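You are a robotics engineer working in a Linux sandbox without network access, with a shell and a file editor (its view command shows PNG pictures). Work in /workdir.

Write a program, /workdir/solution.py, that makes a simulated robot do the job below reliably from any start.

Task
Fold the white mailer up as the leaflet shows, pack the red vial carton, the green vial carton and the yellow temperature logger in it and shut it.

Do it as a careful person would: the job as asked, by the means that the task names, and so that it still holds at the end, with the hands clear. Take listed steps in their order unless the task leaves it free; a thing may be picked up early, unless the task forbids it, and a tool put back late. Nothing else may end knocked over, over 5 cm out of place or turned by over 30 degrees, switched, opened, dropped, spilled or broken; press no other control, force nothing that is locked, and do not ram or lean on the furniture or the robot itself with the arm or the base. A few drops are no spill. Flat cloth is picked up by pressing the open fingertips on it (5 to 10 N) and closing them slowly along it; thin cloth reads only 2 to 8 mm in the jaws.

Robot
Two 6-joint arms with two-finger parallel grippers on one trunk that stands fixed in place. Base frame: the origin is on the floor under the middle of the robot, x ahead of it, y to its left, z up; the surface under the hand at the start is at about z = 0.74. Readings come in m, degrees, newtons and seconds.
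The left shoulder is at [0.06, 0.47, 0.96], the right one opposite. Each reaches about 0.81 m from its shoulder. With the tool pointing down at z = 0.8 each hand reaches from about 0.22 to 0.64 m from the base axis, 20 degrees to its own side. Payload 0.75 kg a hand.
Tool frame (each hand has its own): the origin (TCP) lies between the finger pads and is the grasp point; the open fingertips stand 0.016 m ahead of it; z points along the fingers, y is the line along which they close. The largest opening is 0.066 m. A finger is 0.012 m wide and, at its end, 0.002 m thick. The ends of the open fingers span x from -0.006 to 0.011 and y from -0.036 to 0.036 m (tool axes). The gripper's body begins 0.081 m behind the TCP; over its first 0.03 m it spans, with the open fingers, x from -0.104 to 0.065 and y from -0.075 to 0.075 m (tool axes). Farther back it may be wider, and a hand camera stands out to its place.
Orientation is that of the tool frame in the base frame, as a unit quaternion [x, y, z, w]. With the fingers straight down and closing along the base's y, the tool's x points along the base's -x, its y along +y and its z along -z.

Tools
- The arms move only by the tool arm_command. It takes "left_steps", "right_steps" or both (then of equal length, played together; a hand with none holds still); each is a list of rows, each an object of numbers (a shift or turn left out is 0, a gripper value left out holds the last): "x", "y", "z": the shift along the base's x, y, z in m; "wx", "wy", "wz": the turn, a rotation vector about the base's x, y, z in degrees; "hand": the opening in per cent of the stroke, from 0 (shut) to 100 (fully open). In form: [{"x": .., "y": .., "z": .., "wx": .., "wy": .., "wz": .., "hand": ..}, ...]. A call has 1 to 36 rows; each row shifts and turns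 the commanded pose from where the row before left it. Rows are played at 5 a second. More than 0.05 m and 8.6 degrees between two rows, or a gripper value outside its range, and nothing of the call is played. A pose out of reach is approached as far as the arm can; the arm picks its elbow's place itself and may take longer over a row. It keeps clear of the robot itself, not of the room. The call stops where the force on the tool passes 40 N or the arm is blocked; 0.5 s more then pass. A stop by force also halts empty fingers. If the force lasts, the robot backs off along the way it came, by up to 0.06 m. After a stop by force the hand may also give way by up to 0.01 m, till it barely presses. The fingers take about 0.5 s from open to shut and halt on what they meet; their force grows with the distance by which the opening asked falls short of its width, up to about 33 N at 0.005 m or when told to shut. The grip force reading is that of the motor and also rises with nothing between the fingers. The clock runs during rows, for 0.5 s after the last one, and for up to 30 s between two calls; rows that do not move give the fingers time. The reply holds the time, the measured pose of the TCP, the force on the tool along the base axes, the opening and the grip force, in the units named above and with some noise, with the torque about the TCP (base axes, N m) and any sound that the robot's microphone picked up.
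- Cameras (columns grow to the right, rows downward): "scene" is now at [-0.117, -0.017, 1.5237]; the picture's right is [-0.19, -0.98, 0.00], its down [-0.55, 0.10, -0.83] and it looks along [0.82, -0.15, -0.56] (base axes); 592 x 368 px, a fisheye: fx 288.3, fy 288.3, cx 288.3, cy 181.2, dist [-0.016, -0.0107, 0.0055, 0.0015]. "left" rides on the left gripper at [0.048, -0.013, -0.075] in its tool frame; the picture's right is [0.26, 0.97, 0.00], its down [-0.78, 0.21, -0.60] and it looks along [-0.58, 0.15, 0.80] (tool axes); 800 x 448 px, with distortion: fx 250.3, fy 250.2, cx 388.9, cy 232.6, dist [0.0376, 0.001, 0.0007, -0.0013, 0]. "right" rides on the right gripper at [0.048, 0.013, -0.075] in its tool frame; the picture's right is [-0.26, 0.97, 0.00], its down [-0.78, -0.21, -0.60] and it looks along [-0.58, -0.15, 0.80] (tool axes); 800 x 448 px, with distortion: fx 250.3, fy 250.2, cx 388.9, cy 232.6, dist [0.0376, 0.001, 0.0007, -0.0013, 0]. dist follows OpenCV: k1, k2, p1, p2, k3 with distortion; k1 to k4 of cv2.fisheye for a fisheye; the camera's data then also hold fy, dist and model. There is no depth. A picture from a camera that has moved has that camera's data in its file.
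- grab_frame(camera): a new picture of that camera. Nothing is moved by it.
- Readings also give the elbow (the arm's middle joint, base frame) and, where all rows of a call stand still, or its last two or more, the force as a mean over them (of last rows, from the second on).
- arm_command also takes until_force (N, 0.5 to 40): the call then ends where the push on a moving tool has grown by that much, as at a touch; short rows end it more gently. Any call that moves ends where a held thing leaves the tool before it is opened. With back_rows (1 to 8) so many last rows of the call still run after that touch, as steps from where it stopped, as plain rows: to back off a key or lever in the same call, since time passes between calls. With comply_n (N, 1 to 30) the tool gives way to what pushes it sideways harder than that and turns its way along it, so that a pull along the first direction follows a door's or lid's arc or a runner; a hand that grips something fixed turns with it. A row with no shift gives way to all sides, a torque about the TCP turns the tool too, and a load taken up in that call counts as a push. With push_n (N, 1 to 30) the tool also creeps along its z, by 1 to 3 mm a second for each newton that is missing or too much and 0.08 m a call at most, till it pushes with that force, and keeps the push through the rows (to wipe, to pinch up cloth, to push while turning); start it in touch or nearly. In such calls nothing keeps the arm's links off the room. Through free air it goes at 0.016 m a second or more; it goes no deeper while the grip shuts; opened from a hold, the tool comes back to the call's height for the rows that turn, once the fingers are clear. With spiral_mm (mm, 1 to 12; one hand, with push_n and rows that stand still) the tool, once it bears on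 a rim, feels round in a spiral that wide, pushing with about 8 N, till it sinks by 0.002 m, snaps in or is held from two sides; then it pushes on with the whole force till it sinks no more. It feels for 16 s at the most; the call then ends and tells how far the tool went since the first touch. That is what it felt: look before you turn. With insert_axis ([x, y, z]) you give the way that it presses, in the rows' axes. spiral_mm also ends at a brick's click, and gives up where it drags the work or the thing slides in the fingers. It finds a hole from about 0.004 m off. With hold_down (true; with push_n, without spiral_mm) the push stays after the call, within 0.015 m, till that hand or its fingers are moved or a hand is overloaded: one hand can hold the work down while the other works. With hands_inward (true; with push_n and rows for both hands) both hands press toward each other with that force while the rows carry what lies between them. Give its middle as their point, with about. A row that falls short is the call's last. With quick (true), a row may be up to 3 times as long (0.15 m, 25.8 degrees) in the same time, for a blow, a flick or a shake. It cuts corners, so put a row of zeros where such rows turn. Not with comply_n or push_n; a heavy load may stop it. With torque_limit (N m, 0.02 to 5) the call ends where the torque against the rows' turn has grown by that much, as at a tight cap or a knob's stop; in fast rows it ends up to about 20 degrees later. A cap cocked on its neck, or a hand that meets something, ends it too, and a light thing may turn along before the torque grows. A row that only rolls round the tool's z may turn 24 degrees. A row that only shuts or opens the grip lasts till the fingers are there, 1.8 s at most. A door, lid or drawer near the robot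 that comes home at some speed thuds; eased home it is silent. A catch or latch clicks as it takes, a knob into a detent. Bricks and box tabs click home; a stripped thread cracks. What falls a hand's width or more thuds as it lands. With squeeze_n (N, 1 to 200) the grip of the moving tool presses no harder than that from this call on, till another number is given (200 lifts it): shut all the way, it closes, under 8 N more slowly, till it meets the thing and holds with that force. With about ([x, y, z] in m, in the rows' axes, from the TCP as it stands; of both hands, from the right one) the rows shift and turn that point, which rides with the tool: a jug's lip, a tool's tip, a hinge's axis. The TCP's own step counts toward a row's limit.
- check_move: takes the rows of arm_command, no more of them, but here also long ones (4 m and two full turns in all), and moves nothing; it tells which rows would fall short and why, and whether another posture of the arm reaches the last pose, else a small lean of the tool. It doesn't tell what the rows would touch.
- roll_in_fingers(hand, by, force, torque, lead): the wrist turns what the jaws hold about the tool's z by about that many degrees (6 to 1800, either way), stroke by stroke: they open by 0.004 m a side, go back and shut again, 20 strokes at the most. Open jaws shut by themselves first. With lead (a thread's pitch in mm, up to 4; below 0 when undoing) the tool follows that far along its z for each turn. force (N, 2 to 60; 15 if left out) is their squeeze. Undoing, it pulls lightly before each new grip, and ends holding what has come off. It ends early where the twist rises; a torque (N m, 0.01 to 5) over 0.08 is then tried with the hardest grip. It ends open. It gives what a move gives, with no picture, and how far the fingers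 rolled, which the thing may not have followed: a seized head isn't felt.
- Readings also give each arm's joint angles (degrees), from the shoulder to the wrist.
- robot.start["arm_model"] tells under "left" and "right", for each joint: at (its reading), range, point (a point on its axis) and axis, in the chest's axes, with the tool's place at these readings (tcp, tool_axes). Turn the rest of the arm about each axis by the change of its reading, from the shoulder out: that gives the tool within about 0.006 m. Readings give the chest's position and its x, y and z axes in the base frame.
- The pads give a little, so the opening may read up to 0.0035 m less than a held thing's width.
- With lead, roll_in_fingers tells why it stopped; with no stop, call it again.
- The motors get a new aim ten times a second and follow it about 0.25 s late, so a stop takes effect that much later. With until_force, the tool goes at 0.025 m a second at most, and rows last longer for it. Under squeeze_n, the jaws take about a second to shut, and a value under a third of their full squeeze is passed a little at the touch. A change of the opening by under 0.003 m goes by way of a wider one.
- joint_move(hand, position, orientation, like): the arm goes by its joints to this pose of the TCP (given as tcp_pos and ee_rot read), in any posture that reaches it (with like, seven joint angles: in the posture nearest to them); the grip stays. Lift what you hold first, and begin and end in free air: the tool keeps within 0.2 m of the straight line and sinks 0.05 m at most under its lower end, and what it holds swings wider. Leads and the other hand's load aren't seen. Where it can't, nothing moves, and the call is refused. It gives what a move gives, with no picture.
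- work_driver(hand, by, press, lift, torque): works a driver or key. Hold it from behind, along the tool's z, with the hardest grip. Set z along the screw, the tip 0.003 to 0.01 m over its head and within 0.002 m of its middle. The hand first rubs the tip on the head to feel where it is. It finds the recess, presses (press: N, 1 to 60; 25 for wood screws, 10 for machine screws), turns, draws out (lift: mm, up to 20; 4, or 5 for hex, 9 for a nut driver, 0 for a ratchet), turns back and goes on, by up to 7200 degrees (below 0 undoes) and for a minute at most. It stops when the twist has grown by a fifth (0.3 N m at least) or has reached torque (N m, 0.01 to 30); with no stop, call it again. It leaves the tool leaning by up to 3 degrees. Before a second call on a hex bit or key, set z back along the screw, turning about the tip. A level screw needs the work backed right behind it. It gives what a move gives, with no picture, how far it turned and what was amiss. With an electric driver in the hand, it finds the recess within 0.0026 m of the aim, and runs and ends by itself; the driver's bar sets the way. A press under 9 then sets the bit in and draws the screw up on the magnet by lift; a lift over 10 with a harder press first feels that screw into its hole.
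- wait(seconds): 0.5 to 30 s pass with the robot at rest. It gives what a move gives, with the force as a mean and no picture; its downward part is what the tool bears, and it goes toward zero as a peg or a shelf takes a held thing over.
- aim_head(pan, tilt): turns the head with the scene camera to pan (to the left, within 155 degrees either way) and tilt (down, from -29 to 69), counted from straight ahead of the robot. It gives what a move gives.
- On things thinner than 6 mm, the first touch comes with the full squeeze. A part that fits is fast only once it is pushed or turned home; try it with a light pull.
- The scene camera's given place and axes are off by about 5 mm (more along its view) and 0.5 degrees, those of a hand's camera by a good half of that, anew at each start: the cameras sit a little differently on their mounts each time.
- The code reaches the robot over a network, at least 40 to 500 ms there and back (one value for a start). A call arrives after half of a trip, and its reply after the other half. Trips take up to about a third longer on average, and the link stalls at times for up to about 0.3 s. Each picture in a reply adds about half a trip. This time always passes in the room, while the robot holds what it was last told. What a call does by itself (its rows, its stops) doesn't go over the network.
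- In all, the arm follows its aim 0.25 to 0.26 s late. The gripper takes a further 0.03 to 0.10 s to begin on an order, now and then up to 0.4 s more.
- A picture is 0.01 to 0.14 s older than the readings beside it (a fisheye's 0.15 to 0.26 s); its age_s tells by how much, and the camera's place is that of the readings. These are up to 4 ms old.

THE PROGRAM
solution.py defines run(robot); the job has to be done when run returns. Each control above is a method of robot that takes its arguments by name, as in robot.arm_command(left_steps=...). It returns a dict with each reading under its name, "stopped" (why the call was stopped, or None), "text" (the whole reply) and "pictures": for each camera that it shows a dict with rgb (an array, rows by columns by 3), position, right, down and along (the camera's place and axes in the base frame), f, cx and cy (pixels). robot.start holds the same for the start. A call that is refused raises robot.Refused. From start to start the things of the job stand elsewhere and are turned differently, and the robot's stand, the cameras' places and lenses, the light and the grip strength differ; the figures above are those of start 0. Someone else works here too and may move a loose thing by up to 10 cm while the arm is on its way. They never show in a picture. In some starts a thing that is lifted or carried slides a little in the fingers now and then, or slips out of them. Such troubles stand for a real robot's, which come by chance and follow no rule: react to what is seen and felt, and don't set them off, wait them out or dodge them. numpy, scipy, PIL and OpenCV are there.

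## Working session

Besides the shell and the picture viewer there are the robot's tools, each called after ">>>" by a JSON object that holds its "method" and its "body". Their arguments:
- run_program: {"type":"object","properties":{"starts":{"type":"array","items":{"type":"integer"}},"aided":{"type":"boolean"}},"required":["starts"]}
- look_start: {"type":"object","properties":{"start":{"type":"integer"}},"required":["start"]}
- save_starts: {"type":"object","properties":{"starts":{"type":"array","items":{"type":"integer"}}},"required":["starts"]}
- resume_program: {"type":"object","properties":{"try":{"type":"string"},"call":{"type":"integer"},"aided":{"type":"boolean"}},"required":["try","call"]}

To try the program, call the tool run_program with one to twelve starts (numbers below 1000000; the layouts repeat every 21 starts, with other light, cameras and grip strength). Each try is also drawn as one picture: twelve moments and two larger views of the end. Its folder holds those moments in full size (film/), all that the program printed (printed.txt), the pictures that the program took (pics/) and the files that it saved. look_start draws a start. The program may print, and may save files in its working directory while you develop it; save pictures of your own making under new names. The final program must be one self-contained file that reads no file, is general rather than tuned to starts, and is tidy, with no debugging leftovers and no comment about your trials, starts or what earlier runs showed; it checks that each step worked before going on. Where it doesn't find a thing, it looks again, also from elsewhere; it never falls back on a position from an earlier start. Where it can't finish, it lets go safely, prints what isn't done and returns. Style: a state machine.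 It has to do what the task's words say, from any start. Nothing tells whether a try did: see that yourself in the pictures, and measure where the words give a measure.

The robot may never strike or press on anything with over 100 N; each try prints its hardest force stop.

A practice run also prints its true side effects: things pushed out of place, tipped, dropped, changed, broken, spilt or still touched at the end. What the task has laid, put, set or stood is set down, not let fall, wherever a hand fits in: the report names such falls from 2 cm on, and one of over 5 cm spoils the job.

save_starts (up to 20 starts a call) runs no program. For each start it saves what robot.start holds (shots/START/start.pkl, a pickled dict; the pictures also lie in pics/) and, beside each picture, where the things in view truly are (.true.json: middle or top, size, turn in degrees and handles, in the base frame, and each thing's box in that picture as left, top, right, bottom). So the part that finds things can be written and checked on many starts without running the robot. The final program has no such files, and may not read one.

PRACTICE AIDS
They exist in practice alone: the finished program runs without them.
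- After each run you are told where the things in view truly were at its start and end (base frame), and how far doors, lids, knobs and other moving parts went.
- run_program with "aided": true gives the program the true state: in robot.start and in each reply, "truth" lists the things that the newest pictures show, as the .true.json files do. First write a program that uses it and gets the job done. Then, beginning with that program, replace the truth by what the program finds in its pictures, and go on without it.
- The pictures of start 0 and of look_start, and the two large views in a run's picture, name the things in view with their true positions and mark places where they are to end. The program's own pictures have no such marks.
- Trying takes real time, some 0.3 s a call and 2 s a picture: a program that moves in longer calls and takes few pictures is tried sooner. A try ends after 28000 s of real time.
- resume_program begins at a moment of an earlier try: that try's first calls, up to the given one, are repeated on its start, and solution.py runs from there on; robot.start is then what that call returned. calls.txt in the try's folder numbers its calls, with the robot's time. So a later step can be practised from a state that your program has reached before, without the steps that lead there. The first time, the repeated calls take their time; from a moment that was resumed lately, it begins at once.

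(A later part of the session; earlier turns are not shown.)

>>> {"method": "run_program", "body": {"starts": [129,130,131,132,133,134,135,136,137,138,139,148], "aided": true}}

```text
start 129: the program ran to its end; ended at 1243 s after 865 calls; force stops 0; side effects: none; picture: runs/125_start129/film.png
truly, at the start (base frame, m): white mailer middle [0.262, 0.038, 0.741], turned -75.0 degrees; red vial carton middle [0.341, 0.275, 0.756], turned -66.0 degrees; white mailer inside top [0.266, 0.039, 0.743], turned -75.0 degrees; green vial carton middle [0.426, 0.287, 0.756], turned -53.0 degrees; yellow temperature logger middle [0.354, -0.345, 0.749], turned -96.0 degrees; white mailer right outer wall middle [0.293, -0.083, 0.741], turned to -0.0 degrees (shut 90.0, open 0.0); white mailer right wall top middle [0.302, -0.117, 0.741], turned to 0.0 degrees (shut 90.0, open 0.0); white mailer right front ear middle [0.209, -0.093, 0.741], turned to -0.0 degrees (shut 90.0, open 0.0); white mailer right back ear middle [0.372, -0.051, 0.741], turned to 0.0 degrees (shut 90.0, open 0.0); white mailer right inner wall middle [0.31, -0.15, 0.741], turned to 0.0 degrees (shut 90.0, open 0.0); white mailer left lid wing middle [0.4, 0.182, 0.741], turned to 0.0 degrees (shut 90.0, open 0.0); white mailer front wall middle [0.179, 0.017, 0.741], turned to 0.0 degrees (shut 90.0, open 0.0); white mailer back wall middle [0.345, 0.059, 0.741], turned to -0.0 degrees (shut 90.0, open 0.0); white mailer left back ear middle [0.315, 0.169, 0.741], turned to 0.0 degrees (shut 90.0, open 0.0); white mailer right lid wing middle [0.452, -0.021, 0.741], turned to 0.0 degrees (shut 90.0, open 0.0); white mailer lid middle [0.426, 0.08, 0.741], turned to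 -0.0 degrees (shut 90.0, open 0.0)
truly, at the end (base frame, m): white mailer left wall top middle [0.37, 0.075, 0.804], turned to 92.3 degrees (shut 90.0, open 0.0); white mailer right wall top middle [0.366, -0.105, 0.805], turned to 80.4 degrees (shut 90.0, open 0.0); white mailer left outer wall middle [0.371, 0.078, 0.773], turned to 89.6 degrees (shut 90.0, open 0.0); white mailer left lid wing middle [0.373, 0.067, 0.779], turned to 90.1 degrees (shut 90.0, open 0.0); white mailer left inner wall middle [0.37, 0.071, 0.773], turned to 87.0 degrees (shut 90.0, open 0.0); white mailer right outer wall middle [0.366, -0.109, 0.773], turned to 89.6 degrees (shut 90.0, open 0.0); white mailer right inner wall middle [0.366, -0.101, 0.775], turned to 98.8 degrees (shut 90.0, open 0.0); white mailer lid middle [0.37, -0.015, 0.802], turned to 93.0 degrees (shut 90.0, open 0.0); white mailer front wall middle [0.314, -0.014, 0.773], turned to 89.6 degrees (shut 90.0, open 0.0); white mailer back wall middle [0.423, -0.016, 0.773], turned to 89.5 degrees (shut 90.0, open 0.0)
truly, parts that move: white mailer right outer wall turns from 90 (shut) to 0 (open) degrees: -0 at the start, -1.5 to 90.4 on the way, 89.6 at the end; white mailer right wall top turns from 90 (shut) to 0 (open) degrees: 0 at the start, -0.1 to 98.2 on the way, 80.4 at the end; white mailer right front ear turns from 90 (shut) to 0 (open) degrees: -0 at the start, -77.9 to 172 on the way, 89.5 at the end; white mailer right back ear turns from 90 (shut) to 0 (open) degrees: 0 at the start, -75.9 to 172 on the way, 89.5 at the end; white mailer right inner wall turns from 90 (shut) to 0 (open) degrees: 0 at the start, 0 to 109.4 on the way, 98.8 at the end; white mailer left lid wing turns from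 90 (shut) to 0 (open) degrees: 0 at the start, -17.5 to 172 on the way, 90.1 at the end; white mailer front wall turns from 90 (shut) to 0 (open) degrees: 0 at the start, 0 to 163 on the way, 89.6 at the end; white mailer back wall turns from 90 (shut) to 0 (open) degrees: -0 at the start, -0.1 to 162.2 on the way, 89.5 at the end
END shut 865 Router=90 Rtop=80 Rfe=90 Rbe=90 Rinner=99 Lwing=90 front=90 back=90 Lbe=90 Rwing=90 lid=93 Linner=87 Ltop=92 Louter=90 tuck=88 Lfe=90 cpu 45

start 130: the program ran to its end; ended at 1092 s after 841 calls; force stops 0; side effects: none; picture: runs/125_start130/film.png
truly, at the start (base frame, m): white mailer middle [0.333, -0.034, 0.741], turned -121.0 degrees; red vial carton middle [0.332, 0.261, 0.756], turned -115.0 degrees; white mailer inside top [0.336, -0.036, 0.743], turned -121.0 degrees; green vial carton middle [0.44, 0.279, 0.756], turned -54.0 degrees; yellow temperature logger middle [0.31, -0.356, 0.749], turned -87.0 degrees; white mailer left inner wall middle [0.432, 0.133, 0.741], turned to 0.0 degrees (shut 90.0, open 0.0); white mailer left wall top middle [0.415, 0.103, 0.741], turned to 0.0 degrees (shut 90.0, open 0.0); white mailer left front ear middle [0.319, 0.107, 0.741], turned to -0.0 degrees (shut 90.0, open 0.0); white mailer left outer wall middle [0.397, 0.073, 0.741], turned to -0.0 degrees (shut 90.0, open 0.0); white mailer right outer wall middle [0.269, -0.141, 0.741], turned to -0.0 degrees (shut 90.0, open 0.0); white mailer right front ear middle [0.202, -0.089, 0.741], turned to -0.0 degrees (shut 90.0, open 0.0); white mailer right wall top middle [0.251, -0.171, 0.741], turned to 0.0 degrees (shut 90.0, open 0.0); white mailer left back ear middle [0.463, 0.021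, 0.741], turned to 0.0 degrees (shut 90.0, open 0.0); white mailer front wall middle [0.26, 0.01, 0.741], turned to 0.0 degrees (shut 90.0, open 0.0); white mailer right back ear middle [0.347, -0.175, 0.741], turned to 0.0 degrees (shut 90.0, open 0.0); white mailer right inner wall middle [0.234, -0.201, 0.741], turned to 0.0 degrees (shut 90.0, open 0.0)
truly, at the end (base frame, m): white mailer left wall top middle [0.371, 0.079, 0.804], turned to 93.8 degrees (shut 90.0, open 0.0); white mailer left outer wall middle [0.372, 0.082, 0.773], turned to 89.6 degrees (shut 90.0, open 0.0); white mailer left lid wing middle [0.373, 0.071, 0.779], turned to 89.8 degrees (shut 90.0, open 0.0); white mailer left inner wall middle [0.371, 0.075, 0.773], turned to 85.5 degrees (shut 90.0, open 0.0); white mailer right wall top middle [0.365, -0.101, 0.805], turned to 82.1 degrees (shut 90.0, open 0.0); white mailer right outer wall middle [0.365, -0.105, 0.773], turned to 89.6 degrees (shut 90.0, open 0.0); white mailer right inner wall middle [0.365, -0.097, 0.774], turned to 97.1 degrees (shut 90.0, open 0.0); white mailer lid middle [0.37, -0.011, 0.802], turned to 92.4 degrees (shut 90.0, open 0.0); white mailer front wall middle [0.314, -0.009, 0.773], turned to 90.3 degrees (shut 90.0, open 0.0); white mailer back wall middle [0.422, -0.013, 0.773], turned to 90.1 degrees (shut 90.0, open 0.0)
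truly, parts that move: white mailer left inner wall turns from 90 (shut) to 0 (open) degrees: 0 at the start, -0.1 to 110 on the way, 85.5 at the end; white mailer left wall top turns from 90 (shut) to 0 (open) degrees: 0 at the start, -0.1 to 98.5 on the way, 93.8 at the end; white mailer left front ear turns from 90 (shut) to 0 (open) degrees: -0 at the start, -76 to 172 on the way, 89.5 at the end; white mailer left outer wall turns from 90 (shut) to 0 (open) degrees: -0 at the start, -0.1 to 90.4 on the way, 89.6 at the end; white mailer right outer wall turns from 90 (shut) to 0 (open) degrees: -0 at the start, -3 to 90.4 on the way, 89.6 at the end; white mailer right front ear turns from 90 (shut) to 0 (open) degrees: -0 at the start, -76 to 172 on the way, 89.5 at the end; white mailer right wall top turns from 90 (shut) to 0 (open) degrees: 0 at the start, -0.3 to 98 on the way, 82.1 at the end; white mailer left back ear turns from 90 (shut) to 0 (open) degrees: 0 at the start, -77.1 to 172 on the way, 89.5 at the end
END shut 841 Linner=86 Ltop=94 Lfe=90 Louter=90 Router=90 Rfe=90 Rtop=82 Lbe=90 front=90 Rbe=90 Rinner=97 back=90 Rwing=90 lid=92 tuck=87 Lwing=90 cpu 47

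start 131: the program ran to its end; ended at 1174 s after 812 calls; force stops 0; side effects: none; picture: runs/125_start131/film.png
truly, at the start (base frame, m): white mailer middle [0.332, -0.025, 0.741], turned -112.0 degrees; red vial carton middle [0.313, 0.259, 0.756], turned -118.0 degrees; white mailer inside top [0.336, -0.027, 0.743], turned -112.0 degrees; green vial carton middle [0.524, 0.234, 0.756], turned -89.0 degrees; yellow temperature logger middle [0.484, -0.469, 0.749], turned -127.0 degrees; white mailer right back ear middle [0.369, -0.162, 0.741], turned to 0.0 degrees (shut 90.0, open 0.0); white mailer left inner wall middle [0.404, 0.155, 0.741], turned to 0.0 degrees (shut 90.0, open 0.0); white mailer left wall top middle [0.391, 0.123, 0.741], turned to 0.0 degrees (shut 90.0, open 0.0); white mailer right lid wing middle [0.451, -0.186, 0.741], turned to 0.0 degrees (shut 90.0, open 0.0); white mailer left outer wall middle [0.379, 0.091, 0.741], turned to -0.0 degrees (shut 90.0, open 0.0); white mailer back wall middle [0.412, -0.057, 0.741], turned to -0.0 degrees (shut 90.0, open 0.0); white mailer right outer wall middle [0.286, -0.142, 0.741], turned to -0.0 degrees (shut 90.0, open 0.0); white mailer left front ear middle [0.296, 0.111, 0.741], turned to -0.0 degrees (shut 90.0, open 0.0); white mailer lid middle [0.49, -0.088, 0.741], turned to -0.0 degrees (shut 90.0, open 0.0); white mailer right wall top middle [0.273, -0.174, 0.741], turned to 0.0 degrees (shut 90.0, open 0.0); white mailer left back ear middle [0.453, 0.049, 0.741], turned to 0.0 degrees (shut 90.0, open 0.0)
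truly, at the end (base frame, m): white mailer left wall top middle [0.362, 0.08, 0.804], turned to 93.6 degrees (shut 90.0, open 0.0); white mailer left outer wall middle [0.362, 0.083, 0.773], turned to 89.6 degrees (shut 90.0, open 0.0); white mailer right wall top middle [0.352, -0.1, 0.805], turned to 80.0 degrees (shut 90.0, open 0.0); white mailer left lid wing middle [0.365, 0.071, 0.779], turned to 90.3 degrees (shut 90.0, open 0.0); white mailer left inner wall middle [0.362, 0.076, 0.773], turned to 85.8 degrees (shut 90.0, open 0.0); white mailer right outer wall middle [0.352, -0.104, 0.773], turned to 89.6 degrees (shut 90.0, open 0.0); white mailer right inner wall middle [0.353, -0.097, 0.775], turned to 99.2 degrees (shut 90.0, open 0.0); white mailer lid middle [0.36, -0.01, 0.802], turned to 93.5 degrees (shut 90.0, open 0.0); white mailer front wall middle [0.303, -0.007, 0.773], turned to 89.7 degrees (shut 90.0, open 0.0); white mailer back wall middle [0.412, -0.013, 0.773], turned to 89.1 degrees (shut 90.0, open 0.0); leaflet middle [0.75, -0.194, 0.873], turned -89.0 degrees; spare grid tray middle [0.598, 0.63, 0.914], turned -90.0 degrees
truly, parts that move: white mailer right back ear turns from 90 (shut) to 0 (open) degrees: 0 at the start, -75.8 to 172 on the way, 89.5 at the end; white mailer left inner wall turns from 90 (shut) to 0 (open) degrees: 0 at the start, -0.1 to 110.3 on the way, 85.8 at the end; white mailer left wall top turns from 90 (shut) to 0 (open) degrees: 0 at the start, 0 to 98.4 on the way, 93.6 at the end; white mailer right lid wing turns from 90 (shut) to 0 (open) degrees: 0 at the start, -6.2 to 172 on the way, 90.4 at the end; white mailer left outer wall turns from 90 (shut) to 0 (open) degrees: -0 at the start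, -0.1 to 90.4 on the way, 89.6 at the end; white mailer back wall turns from 90 (shut) to 0 (open) degrees: -0 at the start, -0 to 162.3 on the way, 89.1 at the end; white mailer right outer wall turns from 90 (shut) to 0 (open) degrees: -0 at the start, -3.8 to 90.4 on the way, 89.6 at the end; white mailer left front ear turns from 90 (shut) to 0 (open) degrees: -0 at the start, -78.2 to 172 on the way, 89.5 at the end
END shut 812 Rbe=90 Linner=86 Ltop=94 Rwing=90 Louter=90 back=89 Router=90 Lfe=90 lid=94 Rtop=80 Lbe=90 Rinner=99 tuck=86 Rfe=90 front=90 Lwing=90 cpu 44

start 132: the program ran to its end; ended at 1142 s after 883 calls; force stops 1, the hardest at 40 N; side effects: none; picture: runs/125_start132/film.png
truly, at the start (base frame, m): white mailer middle [0.28, -0.041, 0.741], turned -117.0 degrees; red vial carton middle [0.276, 0.232, 0.756], turned -112.0 degrees; white mailer inside top [0.284, -0.043, 0.743], turned -117.0 degrees; green vial carton middle [0.493, 0.25, 0.756], turned -73.0 degrees; yellow temperature logger middle [0.226, -0.434, 0.749], turned -82.0 degrees; white mailer left inner wall middle [0.367, 0.132, 0.741], turned to 0.0 degrees (shut 90.0, open 0.0); white mailer left wall top middle [0.352, 0.102, 0.741], turned to 0.0 degrees (shut 90.0, open 0.0); white mailer left outer wall middle [0.336, 0.071, 0.741], turned to -0.0 degrees (shut 90.0, open 0.0); white mailer left front ear middle [0.256, 0.098, 0.741], turned to -0.0 degrees (shut 90.0, open 0.0); white mailer right lid wing middle [0.384, -0.211, 0.741], turned to 0.0 degrees (shut 90.0, open 0.0); white mailer left back ear middle [0.406, 0.023, 0.741], turned to 0.0 degrees (shut 90.0, open 0.0); white mailer right back ear middle [0.304, -0.18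, 0.741], turned to 0.0 degrees (shut 90.0, open 0.0); white mailer front wall middle [0.204, -0.003, 0.741], turned to 0.0 degrees (shut 90.0, open 0.0); white mailer lid middle [0.431, -0.117, 0.741], turned to -0.0 degrees (shut 90.0, open 0.0); white mailer tuck flap middle [0.503, -0.153, 0.741], turned to -0.0 degrees (shut 90.0, open 0.0); white mailer back wall middle [0.357, -0.08, 0.741], turned to -0.0 degrees (shut 90.0, open 0.0)
truly, at the end (base frame, m): white mailer left wall top middle [0.357, 0.082, 0.804], turned to 93.7 degrees (shut 90.0, open 0.0); white mailer left outer wall middle [0.358, 0.086, 0.773], turned to 89.6 degrees (shut 90.0, open 0.0); white mailer left lid wing middle [0.359, 0.074, 0.779], turned to 89.9 degrees (shut 90.0, open 0.0); white mailer left inner wall middle [0.357, 0.078, 0.773], turned to 85.6 degrees (shut 90.0, open 0.0); white mailer right wall top middle [0.356, -0.098, 0.805], turned to 81.5 degrees (shut 90.0, open 0.0); white mailer right outer wall middle [0.356, -0.101, 0.773], turned to 89.6 degrees (shut 90.0, open 0.0); white mailer right inner wall middle [0.356, -0.094, 0.775], turned to 97.8 degrees (shut 90.0, open 0.0); white mailer lid middle [0.358, -0.008, 0.802], turned to 92.0 degrees (shut 90.0, open 0.0); white mailer front wall middle [0.303, -0.008, 0.773], turned to 89.9 degrees (shut 90.0, open 0.0); white mailer back wall middle [0.411, -0.008, 0.773], turned to 90.5 degrees (shut 90.0, open 0.0)
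truly, parts that move: white mailer left inner wall turns from 90 (shut) to 0 (open) degrees: 0 at the start, -0.1 to 107.6 on the way, 85.6 at the end; white mailer left wall top turns from 90 (shut) to 0 (open) degrees: 0 at the start, -0.3 to 97.9 on the way, 93.7 at the end; white mailer left outer wall turns from 90 (shut) to 0 (open) degrees: -0 at the start, -0.1 to 90.4 on the way, 89.6 at the end; white mailer left front ear turns from 90 (shut) to 0 (open) degrees: -0 at the start, -78.2 to 172 on the way, 89.5 at the end; white mailer right lid wing turns from 90 (shut) to 0 (open) degrees: 0 at the start, -3 to 172 on the way, 89.8 at the end; white mailer left back ear turns from 90 (shut) to 0 (open) degrees: 0 at the start, -75.5 to 172 on the way, 89.5 at the end; white mailer right back ear turns from 90 (shut) to 0 (open) degrees: 0 at the start, -75.5 to 172 on the way, 89.5 at the end; white mailer front wall turns from 90 (shut) to 0 (open) degrees: 0 at the start, 0 to 163.1 on the way, 89.9 at the end
back wall: stopped in row 6 (right hand): the force on the tool passed its limit at 40 N
@34 END shut 883 Linner=86 Ltop=94 Louter=90 Lfe=90 Rwing=90 Lbe=90 Rbe=90 front=90 lid=92 tuck=88 back=90 Router=90 Rinner=98 Lwing=90 Rfe=90 Rtop=82 cpu 51

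start 133: the program ran to its end; ended at 1077 s after 855 calls; force stops 0; side effects: none; picture: runs/125_start133/film.png
truly, at the start (base frame, m): white mailer middle [0.334, -0.002, 0.741], turned -116.0 degrees; red vial carton middle [0.332, 0.228, 0.756], turned -109.0 degrees; white mailer inside top [0.338, -0.004, 0.743], turned -116.0 degrees; green vial carton middle [0.523, 0.23, 0.756], turned -52.0 degrees; yellow temperature logger middle [0.251, -0.326, 0.749], turned -82.0 degrees; white mailer right back ear middle [0.36, -0.141, 0.741], turned to 0.0 degrees (shut 90.0, open 0.0); white mailer right lid wing middle [0.441, -0.171, 0.741], turned to 0.0 degrees (shut 90.0, open 0.0); white mailer right outer wall middle [0.279, -0.114, 0.741], turned to -0.0 degrees (shut 90.0, open 0.0); white mailer right wall top middle [0.264, -0.146, 0.741], turned to 0.0 degrees (shut 90.0, open 0.0); white mailer left front ear middle [0.309, 0.137, 0.741], turned to -0.0 degrees (shut 90.0, open 0.0); white mailer back wall middle [0.411, -0.04, 0.741], turned to -0.0 degrees (shut 90.0, open 0.0); white mailer right inner wall middle [0.249, -0.176, 0.741], turned to 0.0 degrees (shut 90.0, open 0.0); white mailer left outer wall middle [0.389, 0.11, 0.741], turned to -0.0 degrees (shut 90.0, open 0.0); white mailer lid middle [0.487, -0.076, 0.741], turned to -0.0 degrees (shut 90.0, open 0.0); white mailer left wall top middle [0.405, 0.142, 0.741], turned to 0.0 degrees (shut 90.0, open 0.0); white mailer left inner wall middle [0.42, 0.172, 0.741], turned to 0.0 degrees (shut 90.0, open 0.0)
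truly, at the end (base frame, m): white mailer left wall top middle [0.366, 0.079, 0.804], turned to 93.1 degrees (shut 90.0, open 0.0); white mailer left outer wall middle [0.366, 0.083, 0.773], turned to 89.6 degrees (shut 90.0, open 0.0); white mailer left lid wing middle [0.368, 0.071, 0.779], turned to 89.7 degrees (shut 90.0, open 0.0); white mailer left inner wall middle [0.365, 0.076, 0.773], turned to 86.3 degrees (shut 90.0, open 0.0); white mailer right wall top middle [0.36, -0.101, 0.805], turned to 86.3 degrees (shut 90.0, open 0.0); white mailer right outer wall middle [0.36, -0.104, 0.773], turned to 89.6 degrees (shut 90.0, open 0.0); white mailer right inner wall middle [0.36, -0.097, 0.774], turned to 93.0 degrees (shut 90.0, open 0.0); white mailer right lid wing middle [0.363, -0.093, 0.779], turned to 89.5 degrees (shut 90.0, open 0.0); white mailer lid middle [0.365, -0.011, 0.802], turned to 93.2 degrees (shut 90.0, open 0.0); white mailer front wall middle [0.308, -0.009, 0.773], turned to 89.3 degrees (shut 90.0, open 0.0); white mailer back wall middle [0.417, -0.012, 0.773], turned to 89.3 degrees (shut 90.0, open 0.0); leaflet middle [0.748, -0.15, 0.873], turned -96.0 degrees
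truly, parts that move: white mailer right back ear turns from 90 (shut) to 0 (open) degrees: 0 at the start, -76.4 to 172 on the way, 89.5 at the end; white mailer right lid wing turns from 90 (shut) to 0 (open) degrees: 0 at the start, -4.8 to 172 on the way, 89.5 at the end; white mailer right outer wall turns from 90 (shut) to 0 (open) degrees: -0 at the start, -3 to 90.4 on the way, 89.6 at the end; white mailer right wall top turns from 90 (shut) to 0 (open) degrees: 0 at the start, -0.3 to 98.9 on the way, 86.3 at the end; white mailer left front ear turns from 90 (shut) to 0 (open) degrees: -0 at the start, -77 to 172 on the way, 89.5 at the end; white mailer back wall turns from 90 (shut) to 0 (open) degrees: -0 at the start, -0.1 to 162.4 on the way, 89.3 at the end; white mailer right inner wall turns from 90 (shut) to 0 (open) degrees: 0 at the start, 0 to 109.7 on the way, 93 at the end; white mailer left outer wall turns from 90 (shut) to 0 (open) degrees: -0 at the start, -0.1 to 90.4 on the way, 89.6 at the end
END shut 855 Rbe=90 Rwing=90 Router=90 Rtop=86 Lfe=90 back=89 Rinner=93 Louter=90 lid=93 Ltop=93 Linner=86 tuck=86 Rfe=90 Lwing=90 front=89 Lbe=90 cpu 46

start 134: the program ran to its end; ended at 1363 s after 856 calls; force stops 0; side effects: none; picture: runs/125_start134/film.png
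truly, at the start (base frame, m): white mailer middle [0.324, 0.034, 0.741], turned -76.0 degrees; red vial carton middle [0.407, 0.284, 0.756], turned -74.0 degrees; white mailer inside top [0.328, 0.035, 0.743], turned -76.0 degrees; green vial carton middle [0.471, 0.29, 0.756], turned -72.0 degrees; yellow temperature logger middle [0.463, -0.311, 0.749], turned -69.0 degrees; white mailer right front ear middle [0.27, -0.097, 0.741], turned to -0.0 degrees (shut 90.0, open 0.0); white mailer right outer wall middle [0.354, -0.087, 0.741], turned to -0.0 degrees (shut 90.0, open 0.0); white mailer front wall middle [0.241, 0.013, 0.741], turned to 0.0 degrees (shut 90.0, open 0.0); white mailer right wall top middle [0.363, -0.121, 0.741], turned to 0.0 degrees (shut 90.0, open 0.0); white mailer right inner wall middle [0.371, -0.154, 0.741], turned to 0.0 degrees (shut 90.0, open 0.0); white mailer right back ear middle [0.433, -0.056, 0.741], turned to 0.0 degrees (shut 90.0, open 0.0); white mailer back wall middle [0.407, 0.055, 0.741], turned to -0.0 degrees (shut 90.0, open 0.0); white mailer left front ear middle [0.215, 0.124, 0.741], turned to -0.0 degrees (shut 90.0, open 0.0); white mailer left outer wall middle [0.293, 0.155, 0.741], turned to -0.0 degrees (shut 90.0, open 0.0); white mailer left back ear middle [0.378, 0.165, 0.741], turned to 0.0 degrees (shut 90.0, open 0.0); white mailer left wall top middle [0.285, 0.189, 0.741], turned to 0.0 degrees (shut 90.0, open 0.0)
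truly, at the end (base frame, m): white mailer left wall top middle [0.365, 0.087, 0.804], turned to 92.8 degrees (shut 90.0, open 0.0); white mailer left outer wall middle [0.365, 0.09, 0.773], turned to 89.6 degrees (shut 90.0, open 0.0); white mailer left lid wing middle [0.367, 0.078, 0.779], turned to 91.1 degrees (shut 90.0, open 0.0); white mailer left inner wall middle [0.365, 0.083, 0.773], turned to 86.6 degrees (shut 90.0, open 0.0); white mailer right wall top middle [0.361, -0.094, 0.805], turned to 80.1 degrees (shut 90.0, open 0.0); white mailer right outer wall middle [0.361, -0.097, 0.773], turned to 89.6 degrees (shut 90.0, open 0.0); white mailer right inner wall middle [0.361, -0.09, 0.775], turned to 99.2 degrees (shut 90.0, open 0.0); white mailer lid middle [0.365, -0.004, 0.802], turned to 92.9 degrees (shut 90.0, open 0.0); white mailer front wall middle [0.309, -0.002, 0.773], turned to 90.0 degrees (shut 90.0, open 0.0); white mailer back wall middle [0.417, -0.005, 0.773], turned to 89.6 degrees (shut 90.0, open 0.0)
truly, parts that move: white mailer right front ear turns from 90 (shut) to 0 (open) degrees: -0 at the start, -78.1 to 172 on the way, 89.5 at the end; white mailer right outer wall turns from 90 (shut) to 0 (open) degrees: -0 at the start, -3.6 to 90.4 on the way, 89.6 at the end; white mailer front wall turns from 90 (shut) to 0 (open) degrees: 0 at the start, 0 to 163 on the way, 90 at the end; white mailer right wall top turns from 90 (shut) to 0 (open) degrees: 0 at the start, -0.1 to 98.9 on the way, 80.1 at the end; white mailer right inner wall turns from 90 (shut) to 0 (open) degrees: 0 at the start, 0 to 109.2 on the way, 99.2 at the end; white mailer right back ear turns from 90 (shut) to 0 (open) degrees: 0 at the start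, -76.7 to 172 on the way, 89.5 at the end; white mailer back wall turns from 90 (shut) to 0 (open) degrees: -0 at the start, -0 to 162.4 on the way, 89.6 at the end; white mailer left front ear turns from 90 (shut) to 0 (open) degrees: -0 at the start, -78.1 to 172 on the way, 89.5 at the end
END shut 856 Rfe=90 Router=90 front=90 Rtop=80 Rinner=99 Rbe=90 back=90 Lfe=90 Louter=90 Lbe=90 Ltop=93 Rwing=91 Linner=87 Lwing=91 lid=93 tuck=86 cpu 44

start 135: the program ran to its end; ended at 1198 s after 853 calls; force stops 0; side effects: none; picture: runs/125_start135/film.png
truly, at the start (base frame, m): white mailer middle [0.328, -0.036, 0.741], turned -112.0 degrees; red vial carton middle [0.37, 0.25, 0.756], turned -116.0 degrees; white mailer inside top [0.332, -0.037, 0.743], turned -112.0 degrees; green vial carton middle [0.484, 0.282, 0.756], turned -93.0 degrees; yellow temperature logger middle [0.452, -0.354, 0.749], turned -72.0 degrees; white mailer left front ear middle [0.294, 0.101, 0.741], turned to -0.0 degrees (shut 90.0, open 0.0); white mailer left wall top middle [0.389, 0.112, 0.741], turned to 0.0 degrees (shut 90.0, open 0.0); white mailer left outer wall middle [0.376, 0.08, 0.741], turned to -0.0 degrees (shut 90.0, open 0.0); white mailer left inner wall middle [0.402, 0.144, 0.741], turned to 0.0 degrees (shut 90.0, open 0.0); white mailer right back ear middle [0.363, -0.173, 0.741], turned to 0.0 degrees (shut 90.0, open 0.0); white mailer right lid wing middle [0.445, -0.198, 0.741], turned to 0.0 degrees (shut 90.0, open 0.0); white mailer right outer wall middle [0.281, -0.151, 0.741], turned to -0.0 degrees (shut 90.0, open 0.0); white mailer right wall top middle [0.267, -0.184, 0.741], turned to 0.0 degrees (shut 90.0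, open 0.0); white mailer back wall middle [0.408, -0.069, 0.741], turned to -0.0 degrees (shut 90.0, open 0.0); white mailer right inner wall middle [0.254, -0.215, 0.741], turned to 0.0 degrees (shut 90.0, open 0.0); white mailer left back ear middle [0.449, 0.037, 0.741], turned to 0.0 degrees (shut 90.0, open 0.0)
truly, at the end (base frame, m): white mailer left wall top middle [0.367, 0.085, 0.804], turned to 91.9 degrees (shut 90.0, open 0.0); white mailer left outer wall middle [0.367, 0.088, 0.773], turned to 89.6 degrees (shut 90.0, open 0.0); white mailer left lid wing middle [0.369, 0.076, 0.779], turned to 90.5 degrees (shut 90.0, open 0.0); white mailer right wall top middle [0.357, -0.095, 0.805], turned to 84.1 degrees (shut 90.0, open 0.0); white mailer left inner wall middle [0.367, 0.081, 0.773], turned to 87.5 degrees (shut 90.0, open 0.0); white mailer right outer wall middle [0.356, -0.099, 0.773], turned to 89.6 degrees (shut 90.0, open 0.0); white mailer right inner wall middle [0.357, -0.092, 0.774], turned to 95.2 degrees (shut 90.0, open 0.0); white mailer right lid wing middle [0.36, -0.087, 0.779], turned to 90.5 degrees (shut 90.0, open 0.0); white mailer lid middle [0.363, -0.005, 0.802], turned to 92.7 degrees (shut 90.0, open 0.0); white mailer front wall middle [0.308, -0.002, 0.773], turned to 90.5 degrees (shut 90.0, open 0.0); white mailer back wall middle [0.416, -0.008, 0.773], turned to 89.9 degrees (shut 90.0, open 0.0)
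truly, parts that move: white mailer left front ear turns from 90 (shut) to 0 (open) degrees: -0 at the start, -78.1 to 172 on the way, 89.5 at the end; white mailer left wall top turns from 90 (shut) to 0 (open) degrees: 0 at the start, -0.1 to 98.1 on the way, 91.9 at the end; white mailer left outer wall turns from 90 (shut) to 0 (open) degrees: -0 at the start, -0.1 to 90.4 on the way, 89.6 at the end; white mailer left inner wall turns from 90 (shut) to 0 (open) degrees: 0 at the start, 0 to 109.6 on the way, 87.5 at the end; white mailer right back ear turns from 90 (shut) to 0 (open) degrees: 0 at the start, -75.2 to 172 on the way, 89.5 at the end; white mailer right lid wing turns from 90 (shut) to 0 (open) degrees: 0 at the start, -5.8 to 172 on the way, 90.5 at the end; white mailer right outer wall turns from 90 (shut) to 0 (open) degrees: -0 at the start, -1.5 to 90.4 on the way, 89.6 at the end; white mailer right wall top turns from 90 (shut) to 0 (open) degrees: 0 at the start, -0.1 to 98 on the way, 84.1 at the end
END shut 853 Lfe=90 Ltop=92 Louter=90 Linner=88 Rbe=90 Rwing=90 Router=90 Rtop=84 back=90 Rinner=95 Lbe=90 lid=93 tuck=88 front=90 Lwing=90 Rfe=90 cpu 45

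start 136: the program ran to its end; ended at 1396 s after 913 calls; force stops 0; side effects: none; picture: runs/125_start136/film.png
truly, at the start (base frame, m): white mailer middle [0.295, -0.059, 0.741], turned -104.0 degrees; red vial carton middle [0.304, 0.249, 0.756], turned -121.0 degrees; white mailer inside top [0.299, -0.06, 0.743], turned -104.0 degrees; green vial carton middle [0.417, 0.26, 0.756], turned -78.0 degrees; yellow temperature logger middle [0.429, -0.432, 0.749], turned -84.0 degrees; white mailer right back ear middle [0.348, -0.19, 0.741], turned to 0.0 degrees (shut 90.0, open 0.0); white mailer right outer wall middle [0.264, -0.18, 0.741], turned to -0.0 degrees (shut 90.0, open 0.0); white mailer back wall middle [0.378, -0.08, 0.741], turned to -0.0 degrees (shut 90.0, open 0.0); white mailer right wall top middle [0.255, -0.214, 0.741], turned to 0.0 degrees (shut 90.0, open 0.0); white mailer left front ear middle [0.241, 0.072, 0.741], turned to -0.0 degrees (shut 90.0, open 0.0); white mailer right lid wing middle [0.433, -0.203, 0.741], turned to 0.0 degrees (shut 90.0, open 0.0); white mailer left outer wall middle [0.326, 0.062, 0.741], turned to -0.0 degrees (shut 90.0, open 0.0); white mailer left wall top middle [0.334, 0.096, 0.741], turned to 0.0 degrees (shut 90.0, open 0.0); white mailer right inner wall middle [0.247, -0.247, 0.741], turned to 0.0 degrees (shut 90.0, open 0.0); white mailer lid middle [0.459, -0.101, 0.741], turned to -0.0 degrees (shut 90.0, open 0.0); white mailer left inner wall middle [0.343, 0.129, 0.741], turned to 0.0 degrees (shut 90.0, open 0.0)
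truly, at the end (base frame, m): white mailer left wall top middle [0.359, 0.083, 0.804], turned to 93.7 degrees (shut 90.0, open 0.0); white mailer left outer wall middle [0.359, 0.086, 0.773], turned to 89.6 degrees (shut 90.0, open 0.0); white mailer left lid wing middle [0.363, 0.074, 0.779], turned to 90.7 degrees (shut 90.0, open 0.0); white mailer left inner wall middle [0.359, 0.079, 0.773], turned to 85.7 degrees (shut 90.0, open 0.0); white mailer right wall top middle [0.361, -0.098, 0.805], turned to 85.3 degrees (shut 90.0, open 0.0); white mailer right outer wall middle [0.361, -0.101, 0.773], turned to 89.6 degrees (shut 90.0, open 0.0); white mailer right inner wall middle [0.361, -0.094, 0.774], turned to 94.1 degrees (shut 90.0, open 0.0); white mailer right lid wing middle [0.365, -0.09, 0.779], turned to 90.1 degrees (shut 90.0, open 0.0); white mailer lid middle [0.363, -0.008, 0.802], turned to 93.9 degrees (shut 90.0, open 0.0); white mailer front wall middle [0.306, -0.008, 0.773], turned to 89.5 degrees (shut 90.0, open 0.0); white mailer back wall middle [0.415, -0.007, 0.773], turned to 88.6 degrees (shut 90.0, open 0.0); leaflet middle [0.709, -0.12, 0.873], turned -88.0 degrees
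truly, parts that move: white mailer right back ear turns from 90 (shut) to 0 (open) degrees: 0 at the start, -76.8 to 172 on the way, 89.5 at the end; white mailer right outer wall turns from 90 (shut) to 0 (open) degrees: -0 at the start, -2.8 to 90.4 on the way, 89.6 at the end; white mailer back wall turns from 90 (shut) to 0 (open) degrees: -0 at the start, -0.1 to 162.4 on the way, 88.6 at the end; white mailer right wall top turns from 90 (shut) to 0 (open) degrees: 0 at the start, -0.2 to 98.1 on the way, 85.3 at the end; white mailer left front ear turns from 90 (shut) to 0 (open) degrees: -0 at the start, -77.9 to 172 on the way, 89.5 at the end; white mailer right lid wing turns from 90 (shut) to 0 (open) degrees: 0 at the start, -1.1 to 172 on the way, 90.1 at the end; white mailer left outer wall turns from 90 (shut) to 0 (open) degrees: -0 at the start, -0.1 to 90.4 on the way, 89.6 at the end; white mailer left wall top turns from 90 (shut) to 0 (open) degrees: 0 at the start, -0.1 to 98.5 on the way, 93.7 at the end
left wing: the left wing panel stands at 3 degrees
@666 END shut 913 Rbe=90 Router=90 back=89 Rtop=85 Lfe=90 Rwing=90 Louter=90 Ltop=94 Rinner=94 lid=94 Linner=86 front=90 Lbe=90 Lwing=91 Rfe=90 tuck=86 cpu 51

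start 137: the program ran to its end; ended at 1087 s after 835 calls; force stops 0; side effects: none; picture: runs/125_start137/film.png
truly, at the start (base frame, m): white mailer middle [0.29, -0.01, 0.741], turned -104.0 degrees; red vial carton middle [0.209, 0.269, 0.756], turned -80.0 degrees; white mailer inside top [0.294, -0.011, 0.743], turned -104.0 degrees; green vial carton middle [0.331, 0.273, 0.756], turned -120.0 degrees; yellow temperature logger middle [0.456, -0.373, 0.749], turned -79.0 degrees; white mailer right lid wing middle [0.43, -0.152, 0.741], turned to 0.0 degrees (shut 90.0, open 0.0); white mailer right back ear middle [0.344, -0.14, 0.741], turned to 0.0 degrees (shut 90.0, open 0.0); white mailer left inner wall middle [0.336, 0.179, 0.741], turned to 0.0 degrees (shut 90.0, open 0.0); white mailer left wall top middle [0.328, 0.145, 0.741], turned to 0.0 degrees (shut 90.0, open 0.0); white mailer left outer wall middle [0.319, 0.111, 0.741], turned to -0.0 degrees (shut 90.0, open 0.0); white mailer left back ear middle [0.398, 0.081, 0.741], turned to 0.0 degrees (shut 90.0, open 0.0); white mailer right outer wall middle [0.26, -0.131, 0.741], turned to -0.0 degrees (shut 90.0, open 0.0); white mailer right wall top middle [0.252, -0.165, 0.741], turned to 0.0 degrees (shut 90.0, open 0.0); white mailer lid middle [0.454, -0.05, 0.741], turned to -0.0 degrees (shut 90.0, open 0.0); white mailer back wall middle [0.373, -0.03, 0.741], turned to -0.0 degrees (shut 90.0, open 0.0); white mailer right inner wall middle [0.244, -0.199, 0.741], turned to 0.0 degrees (shut 90.0, open 0.0)
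truly, at the end (base frame, m): white mailer left wall top middle [0.373, 0.081, 0.804], turned to 93.2 degrees (shut 90.0, open 0.0); white mailer left outer wall middle [0.373, 0.084, 0.773], turned to 89.6 degrees (shut 90.0, open 0.0); white mailer right wall top middle [0.363, -0.099, 0.805], turned to 80.1 degrees (shut 90.0, open 0.0); white mailer left lid wing middle [0.375, 0.073, 0.779], turned to 90.1 degrees (shut 90.0, open 0.0); white mailer left inner wall middle [0.373, 0.077, 0.773], turned to 86.1 degrees (shut 90.0, open 0.0); white mailer right outer wall middle [0.363, -0.102, 0.773], turned to 89.6 degrees (shut 90.0, open 0.0); white mailer right inner wall middle [0.363, -0.095, 0.775], turned to 99.2 degrees (shut 90.0, open 0.0); white mailer lid middle [0.369, -0.009, 0.802], turned to 92.3 degrees (shut 90.0, open 0.0); white mailer front wall middle [0.314, -0.006, 0.773], turned to 90.1 degrees (shut 90.0, open 0.0); white mailer back wall middle [0.422, -0.012, 0.773], turned to 90.3 degrees (shut 90.0, open 0.0)
truly, parts that move: white mailer right lid wing turns from 90 (shut) to 0 (open) degrees: 0 at the start, -3.7 to 172 on the way, 89.9 at the end; white mailer right back ear turns from 90 (shut) to 0 (open) degrees: 0 at the start, -76.5 to 172 on the way, 89.5 at the end; white mailer left inner wall turns from 90 (shut) to 0 (open) degrees: 0 at the start, 0 to 109 on the way, 86.1 at the end; white mailer left wall top turns from 90 (shut) to 0 (open) degrees: 0 at the start, 0 to 97.8 on the way, 93.2 at the end; white mailer left outer wall turns from 90 (shut) to 0 (open) degrees: -0 at the start, -0.1 to 90.4 on the way, 89.6 at the end; white mailer left back ear turns from 90 (shut) to 0 (open) degrees: 0 at the start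, -76.5 to 172 on the way, 89.5 at the end; white mailer right outer wall turns from 90 (shut) to 0 (open) degrees: -0 at the start, -3.1 to 90.4 on the way, 89.6 at the end; white mailer right wall top turns from 90 (shut) to 0 (open) degrees: 0 at the start, -0.2 to 98 on the way, 80.1 at the end
END shut 835 Rwing=90 Rbe=90 Linner=86 Ltop=93 Louter=90 Lbe=90 Router=90 Rtop=80 lid=92 back=90 Rinner=99 tuck=87 Lwing=90 front=90 Lfe=90 Rfe=90 cpu 44

start 138: the program ran to its end; ended at 1416 s after 881 calls; force stops 0; side effects: none; picture: runs/125_start138/film.png
truly, at the start (base frame, m): white mailer middle [0.337, -0.13, 0.741], turned -111.0 degrees; red vial carton middle [0.317, 0.309, 0.756], turned -113.0 degrees; white mailer inside top [0.341, -0.131, 0.743], turned -111.0 degrees; green vial carton middle [0.39, 0.252, 0.756], turned -59.0 degrees; yellow temperature logger middle [0.396, -0.426, 0.749], turned -123.0 degrees; white mailer left inner wall middle [0.407, 0.051, 0.741], turned to 0.0 degrees (shut 90.0, open 0.0); white mailer right back ear middle [0.375, -0.266, 0.741], turned to 0.0 degrees (shut 90.0, open 0.0); white mailer left wall top middle [0.394, 0.019, 0.741], turned to 0.0 degrees (shut 90.0, open 0.0); white mailer right lid wing middle [0.458, -0.289, 0.741], turned to 0.0 degrees (shut 90.0, open 0.0); white mailer left front ear middle [0.299, 0.007, 0.741], turned to -0.0 degrees (shut 90.0, open 0.0); white mailer back wall middle [0.417, -0.161, 0.741], turned to -0.0 degrees (shut 90.0, open 0.0); white mailer left outer wall middle [0.382, -0.013, 0.741], turned to -0.0 degrees (shut 90.0, open 0.0); white mailer lid middle [0.495, -0.191, 0.741], turned to -0.0 degrees (shut 90.0, open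 0.0); white mailer right outer wall middle [0.292, -0.247, 0.741], turned to -0.0 degrees (shut 90.0, open 0.0); white mailer right wall top middle [0.28, -0.279, 0.741], turned to 0.0 degrees (shut 90.0, open 0.0); white mailer tuck flap middle [0.57, -0.219, 0.741], turned to -0.0 degrees (shut 90.0, open 0.0)
truly, at the end (base frame, m): white mailer left wall top middle [0.361, 0.078, 0.804], turned to 91.5 degrees (shut 90.0, open 0.0); white mailer left outer wall middle [0.361, 0.081, 0.773], turned to 89.5 degrees (shut 90.0, open 0.0); white mailer right wall top middle [0.357, -0.103, 0.805], turned to 81.4 degrees (shut 90.0, open 0.0); white mailer left front ear middle [0.33, 0.078, 0.772], turned to 89.5 degrees (shut 90.0, open 0.0); white mailer left inner wall middle [0.361, 0.074, 0.773], turned to 87.9 degrees (shut 90.0, open 0.0); white mailer left lid wing middle [0.366, 0.069, 0.779], turned to 91.2 degrees (shut 90.0, open 0.0); white mailer right outer wall middle [0.357, -0.106, 0.773], turned to 89.6 degrees (shut 90.0, open 0.0); white mailer right inner wall middle [0.357, -0.099, 0.775], turned to 97.8 degrees (shut 90.0, open 0.0); white mailer right front ear middle [0.326, -0.102, 0.772], turned to 89.5 degrees (shut 90.0, open 0.0); white mailer right lid wing middle [0.363, -0.094, 0.779], turned to 91.2 degrees (shut 90.0, open 0.0); white mailer lid middle [0.364, -0.012, 0.802], turned to 95.5 degrees (shut 90.0, open 0.0); white mailer tuck flap middle [0.31, -0.011, 0.772], turned to 83.6 degrees (shut 90.0, open 0.0); white mailer front wall middle [0.304, -0.011, 0.773], turned to 88.3 degrees (shut 90.0, open 0.0); white mailer back wall middle [0.414, -0.014, 0.773], turned to 87.0 degrees (shut 90.0, open 0.0)
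truly, parts that move: white mailer left inner wall turns from 90 (shut) to 0 (open) degrees: 0 at the start, -0.1 to 109.4 on the way, 87.9 at the end; white mailer right back ear turns from 90 (shut) to 0 (open) degrees: 0 at the start, -76 to 172 on the way, 89.5 at the end; white mailer left wall top turns from 90 (shut) to 0 (open) degrees: 0 at the start, -0.1 to 98.2 on the way, 91.5 at the end; white mailer right lid wing turns from 90 (shut) to 0 (open) degrees: 0 at the start, -4 to 172 on the way, 91.2 at the end; white mailer left front ear turns from 90 (shut) to 0 (open) degrees: -0 at the start, -78.4 to 172 on the way, 89.5 at the end; white mailer back wall turns from 90 (shut) to 0 (open) degrees: -0 at the start, -0 to 162.3 on the way, 87 at the end; white mailer left outer wall turns from 90 (shut) to 0 (open) degrees: -0 at the start, -0.1 to 90.4 on the way, 89.5 at the end; white mailer lid turns from 90 (shut) to 0 (open) degrees: -0 at the start, -91.5 to 95.5 on the way, 95.5 at the end
right wing: the right wing panel stands at 32 degrees
@634 END shut 881 Linner=88 Rbe=90 Ltop=92 Rwing=91 Lfe=90 back=87 Louter=90 lid=96 Router=90 Rtop=81 tuck=84 Rinner=98 Lwing=91 Lbe=89 Rfe=90 front=88 cpu 49

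start 139: the program ran to its end; ended at 1245 s after 861 calls; force stops 0; side effects: none; picture: runs/125_start139/film.png
truly, at the start (base frame, m): white mailer middle [0.321, -0.063, 0.741], turned -103.0 degrees; red vial carton middle [0.243, 0.276, 0.756], turned -67.0 degrees; white mailer inside top [0.325, -0.064, 0.743], turned -103.0 degrees; green vial carton middle [0.414, 0.269, 0.756], turned -79.0 degrees; yellow temperature logger middle [0.452, -0.422, 0.749], turned -62.0 degrees; white mailer right back ear middle [0.379, -0.192, 0.741], turned to 0.0 degrees (shut 90.0, open 0.0); white mailer right outer wall middle [0.294, -0.185, 0.741], turned to -0.0 degrees (shut 90.0, open 0.0); white mailer right wall top middle [0.287, -0.219, 0.741], turned to 0.0 degrees (shut 90.0, open 0.0); white mailer right lid wing middle [0.464, -0.202, 0.741], turned to 0.0 degrees (shut 90.0, open 0.0); white mailer left inner wall middle [0.364, 0.127, 0.741], turned to 0.0 degrees (shut 90.0, open 0.0); white mailer right inner wall middle [0.279, -0.252, 0.741], turned to 0.0 degrees (shut 90.0, open 0.0); white mailer back wall middle [0.405, -0.082, 0.741], turned to -0.0 degrees (shut 90.0, open 0.0); white mailer left wall top middle [0.356, 0.093, 0.741], turned to 0.0 degrees (shut 90.0, open 0.0); white mailer lid middle [0.487, -0.1, 0.741], turned to -0.0 degrees (shut 90.0, open 0.0); white mailer right front ear middle [0.215, -0.156, 0.741], turned to -0.0 degrees (shut 90.0, open 0.0); white mailer left outer wall middle [0.349, 0.059, 0.741], turned to -0.0 degrees (shut 90.0, open 0.0)
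truly, at the end (base frame, m): white mailer left wall top middle [0.366, 0.069, 0.804], turned to 90.7 degrees (shut 90.0, open 0.0); white mailer right wall top middle [0.367, -0.112, 0.805], turned to 85.1 degrees (shut 90.0, open 0.0); white mailer left outer wall middle [0.366, 0.072, 0.773], turned to 89.5 degrees (shut 90.0, open 0.0); white mailer left lid wing middle [0.37, 0.061, 0.779], turned to 90.1 degrees (shut 90.0, open 0.0); white mailer left inner wall middle [0.366, 0.065, 0.773], turned to 88.6 degrees (shut 90.0, open 0.0); white mailer left front ear middle [0.335, 0.068, 0.772], turned to 89.5 degrees (shut 90.0, open 0.0); white mailer right outer wall middle [0.367, -0.115, 0.773], turned to 89.6 degrees (shut 90.0, open 0.0); white mailer right inner wall middle [0.367, -0.108, 0.774], turned to 94.2 degrees (shut 90.0, open 0.0); white mailer right lid wing middle [0.371, -0.103, 0.779], turned to 90.9 degrees (shut 90.0, open 0.0); white mailer lid middle [0.37, -0.021, 0.802], turned to 94.0 degrees (shut 90.0, open 0.0); white mailer back wall middle [0.421, -0.021, 0.773], turned to 88.5 degrees (shut 90.0, open 0.0); white mailer front wall middle [0.312, -0.022, 0.773], turned to 88.1 degrees (shut 90.0, open 0.0)
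truly, parts that move: white mailer right back ear turns from 90 (shut) to 0 (open) degrees: 0 at the start, -73.8 to 172 on the way, 89.5 at the end; white mailer right outer wall turns from 90 (shut) to 0 (open) degrees: -0 at the start, -3.5 to 90.3 on the way, 89.6 at the end; white mailer right wall top turns from 90 (shut) to 0 (open) degrees: 0 at the start, -0.2 to 98.2 on the way, 85.1 at the end; white mailer right lid wing turns from 90 (shut) to 0 (open) degrees: 0 at the start, -1.5 to 172 on the way, 90.9 at the end; white mailer left inner wall turns from 90 (shut) to 0 (open) degrees: 0 at the start, -0.1 to 110.9 on the way, 88.6 at the end; white mailer right inner wall turns from 90 (shut) to 0 (open) degrees: 0 at the start, 0 to 110.1 on the way, 94.2 at the end; white mailer back wall turns from 90 (shut) to 0 (open) degrees: -0 at the start, -0 to 161.6 on the way, 88.5 at the end; white mailer left wall top turns from 90 (shut) to 0 (open) degrees: 0 at the start, 0 to 98.7 on the way, 90.7 at the end
END shut 861 Rbe=90 Router=90 Rtop=85 Rwing=91 Linner=89 Rinner=94 back=88 Ltop=91 lid=94 Rfe=90 Louter=90 front=88 tuck=85 Lbe=90 Lfe=90 Lwing=90 cpu 46

start 148: the program ran to its end; ended at 1270 s after 850 calls; force stops 0; side effects: none; picture: runs/125_start148/film.png
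truly, at the start (base frame, m): white mailer middle [0.314, -0.061, 0.741], turned -99.0 degrees; red vial carton middle [0.312, 0.287, 0.756], turned -81.0 degrees; white mailer inside top [0.318, -0.062, 0.743], turned -99.0 degrees; green vial carton middle [0.515, 0.235, 0.756], turned -79.0 degrees; yellow temperature logger middle [0.285, -0.377, 0.749], turned -92.0 degrees; white mailer left inner wall middle [0.345, 0.131, 0.741], turned to 0.0 degrees (shut 90.0, open 0.0); white mailer left wall top middle [0.34, 0.097, 0.741], turned to 0.0 degrees (shut 90.0, open 0.0); white mailer left outer wall middle [0.334, 0.062, 0.741], turned to -0.0 degrees (shut 90.0, open 0.0); white mailer left front ear middle [0.249, 0.065, 0.741], turned to -0.0 degrees (shut 90.0, open 0.0); white mailer front wall middle [0.23, -0.047, 0.741], turned to 0.0 degrees (shut 90.0, open 0.0); white mailer right front ear middle [0.213, -0.16, 0.741], turned to -0.0 degrees (shut 90.0, open 0.0); white mailer left back ear middle [0.415, 0.038, 0.741], turned to 0.0 degrees (shut 90.0, open 0.0); white mailer right outer wall middle [0.294, -0.184, 0.741], turned to -0.0 degrees (shut 90.0, open 0.0); white mailer right wall top middle [0.288, -0.219, 0.741], turned to 0.0 degrees (shut 90.0, open 0.0); white mailer back wall middle [0.399, -0.075, 0.741], turned to -0.0 degrees (shut 90.0, open 0.0); white mailer right back ear middle [0.379, -0.187, 0.741], turned to 0.0 degrees (shut 90.0, open 0.0)
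truly, at the end (base frame, m): white mailer left wall top middle [0.377, 0.079, 0.804], turned to 93.1 degrees (shut 90.0, open 0.0); white mailer left outer wall middle [0.377, 0.082, 0.773], turned to 89.6 degrees (shut 90.0, open 0.0); white mailer right wall top middle [0.371, -0.101, 0.805], turned to 80.3 degrees (shut 90.0, open 0.0); white mailer left inner wall middle [0.377, 0.075, 0.773], turned to 86.3 degrees (shut 90.0, open 0.0); white mailer left lid wing middle [0.38, 0.07, 0.779], turned to 92.5 degrees (shut 90.0, open 0.0); white mailer right outer wall middle [0.371, -0.105, 0.773], turned to 89.6 degrees (shut 90.0, open 0.0); white mailer right inner wall middle [0.371, -0.097, 0.775], turned to 98.9 degrees (shut 90.0, open 0.0); white mailer lid middle [0.376, -0.011, 0.802], turned to 92.9 degrees (shut 90.0, open 0.0); white mailer front wall middle [0.319, -0.009, 0.773], turned to 87.6 degrees (shut 90.0, open 0.0); white mailer back wall middle [0.428, -0.013, 0.773], turned to 89.6 degrees (shut 90.0, open 0.0); spare grid tray middle [0.548, 0.68, 0.914], turned -90.0 degrees
truly, parts that move: white mailer left inner wall turns from 90 (shut) to 0 (open) degrees: 0 at the start, -0.1 to 108.1 on the way, 86.3 at the end; white mailer left wall top turns from 90 (shut) to 0 (open) degrees: 0 at the start, -0.1 to 98.7 on the way, 93.1 at the end; white mailer left outer wall turns from 90 (shut) to 0 (open) degrees: -0 at the start, -0.1 to 90.4 on the way, 89.6 at the end; white mailer left front ear turns from 90 (shut) to 0 (open) degrees: -0 at the start, -78.8 to 172 on the way, 89.5 at the end; white mailer front wall turns from 90 (shut) to 0 (open) degrees: 0 at the start, 0 to 163.3 on the way, 87.6 at the end; white mailer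 right front ear turns from 90 (shut) to 0 (open) degrees: -0 at the start, -78.8 to 172 on the way, 89.5 at the end; white mailer left back ear turns from 90 (shut) to 0 (open) degrees: 0 at the start, -77.9 to 172 on the way, 89.5 at the end; white mailer right outer wall turns from 90 (shut) to 0 (open) degrees: -0 at the start, -4.3 to 90.4 on the way, 89.6 at the end
END shut 850 Linner=86 Ltop=93 Louter=90 Lfe=90 front=88 Rfe=90 Lbe=90 Router=90 Rtop=80 back=90 Rbe=90 Rinner=99 Rwing=90 Lwing=92 lid=93 tuck=86 cpu 46
```

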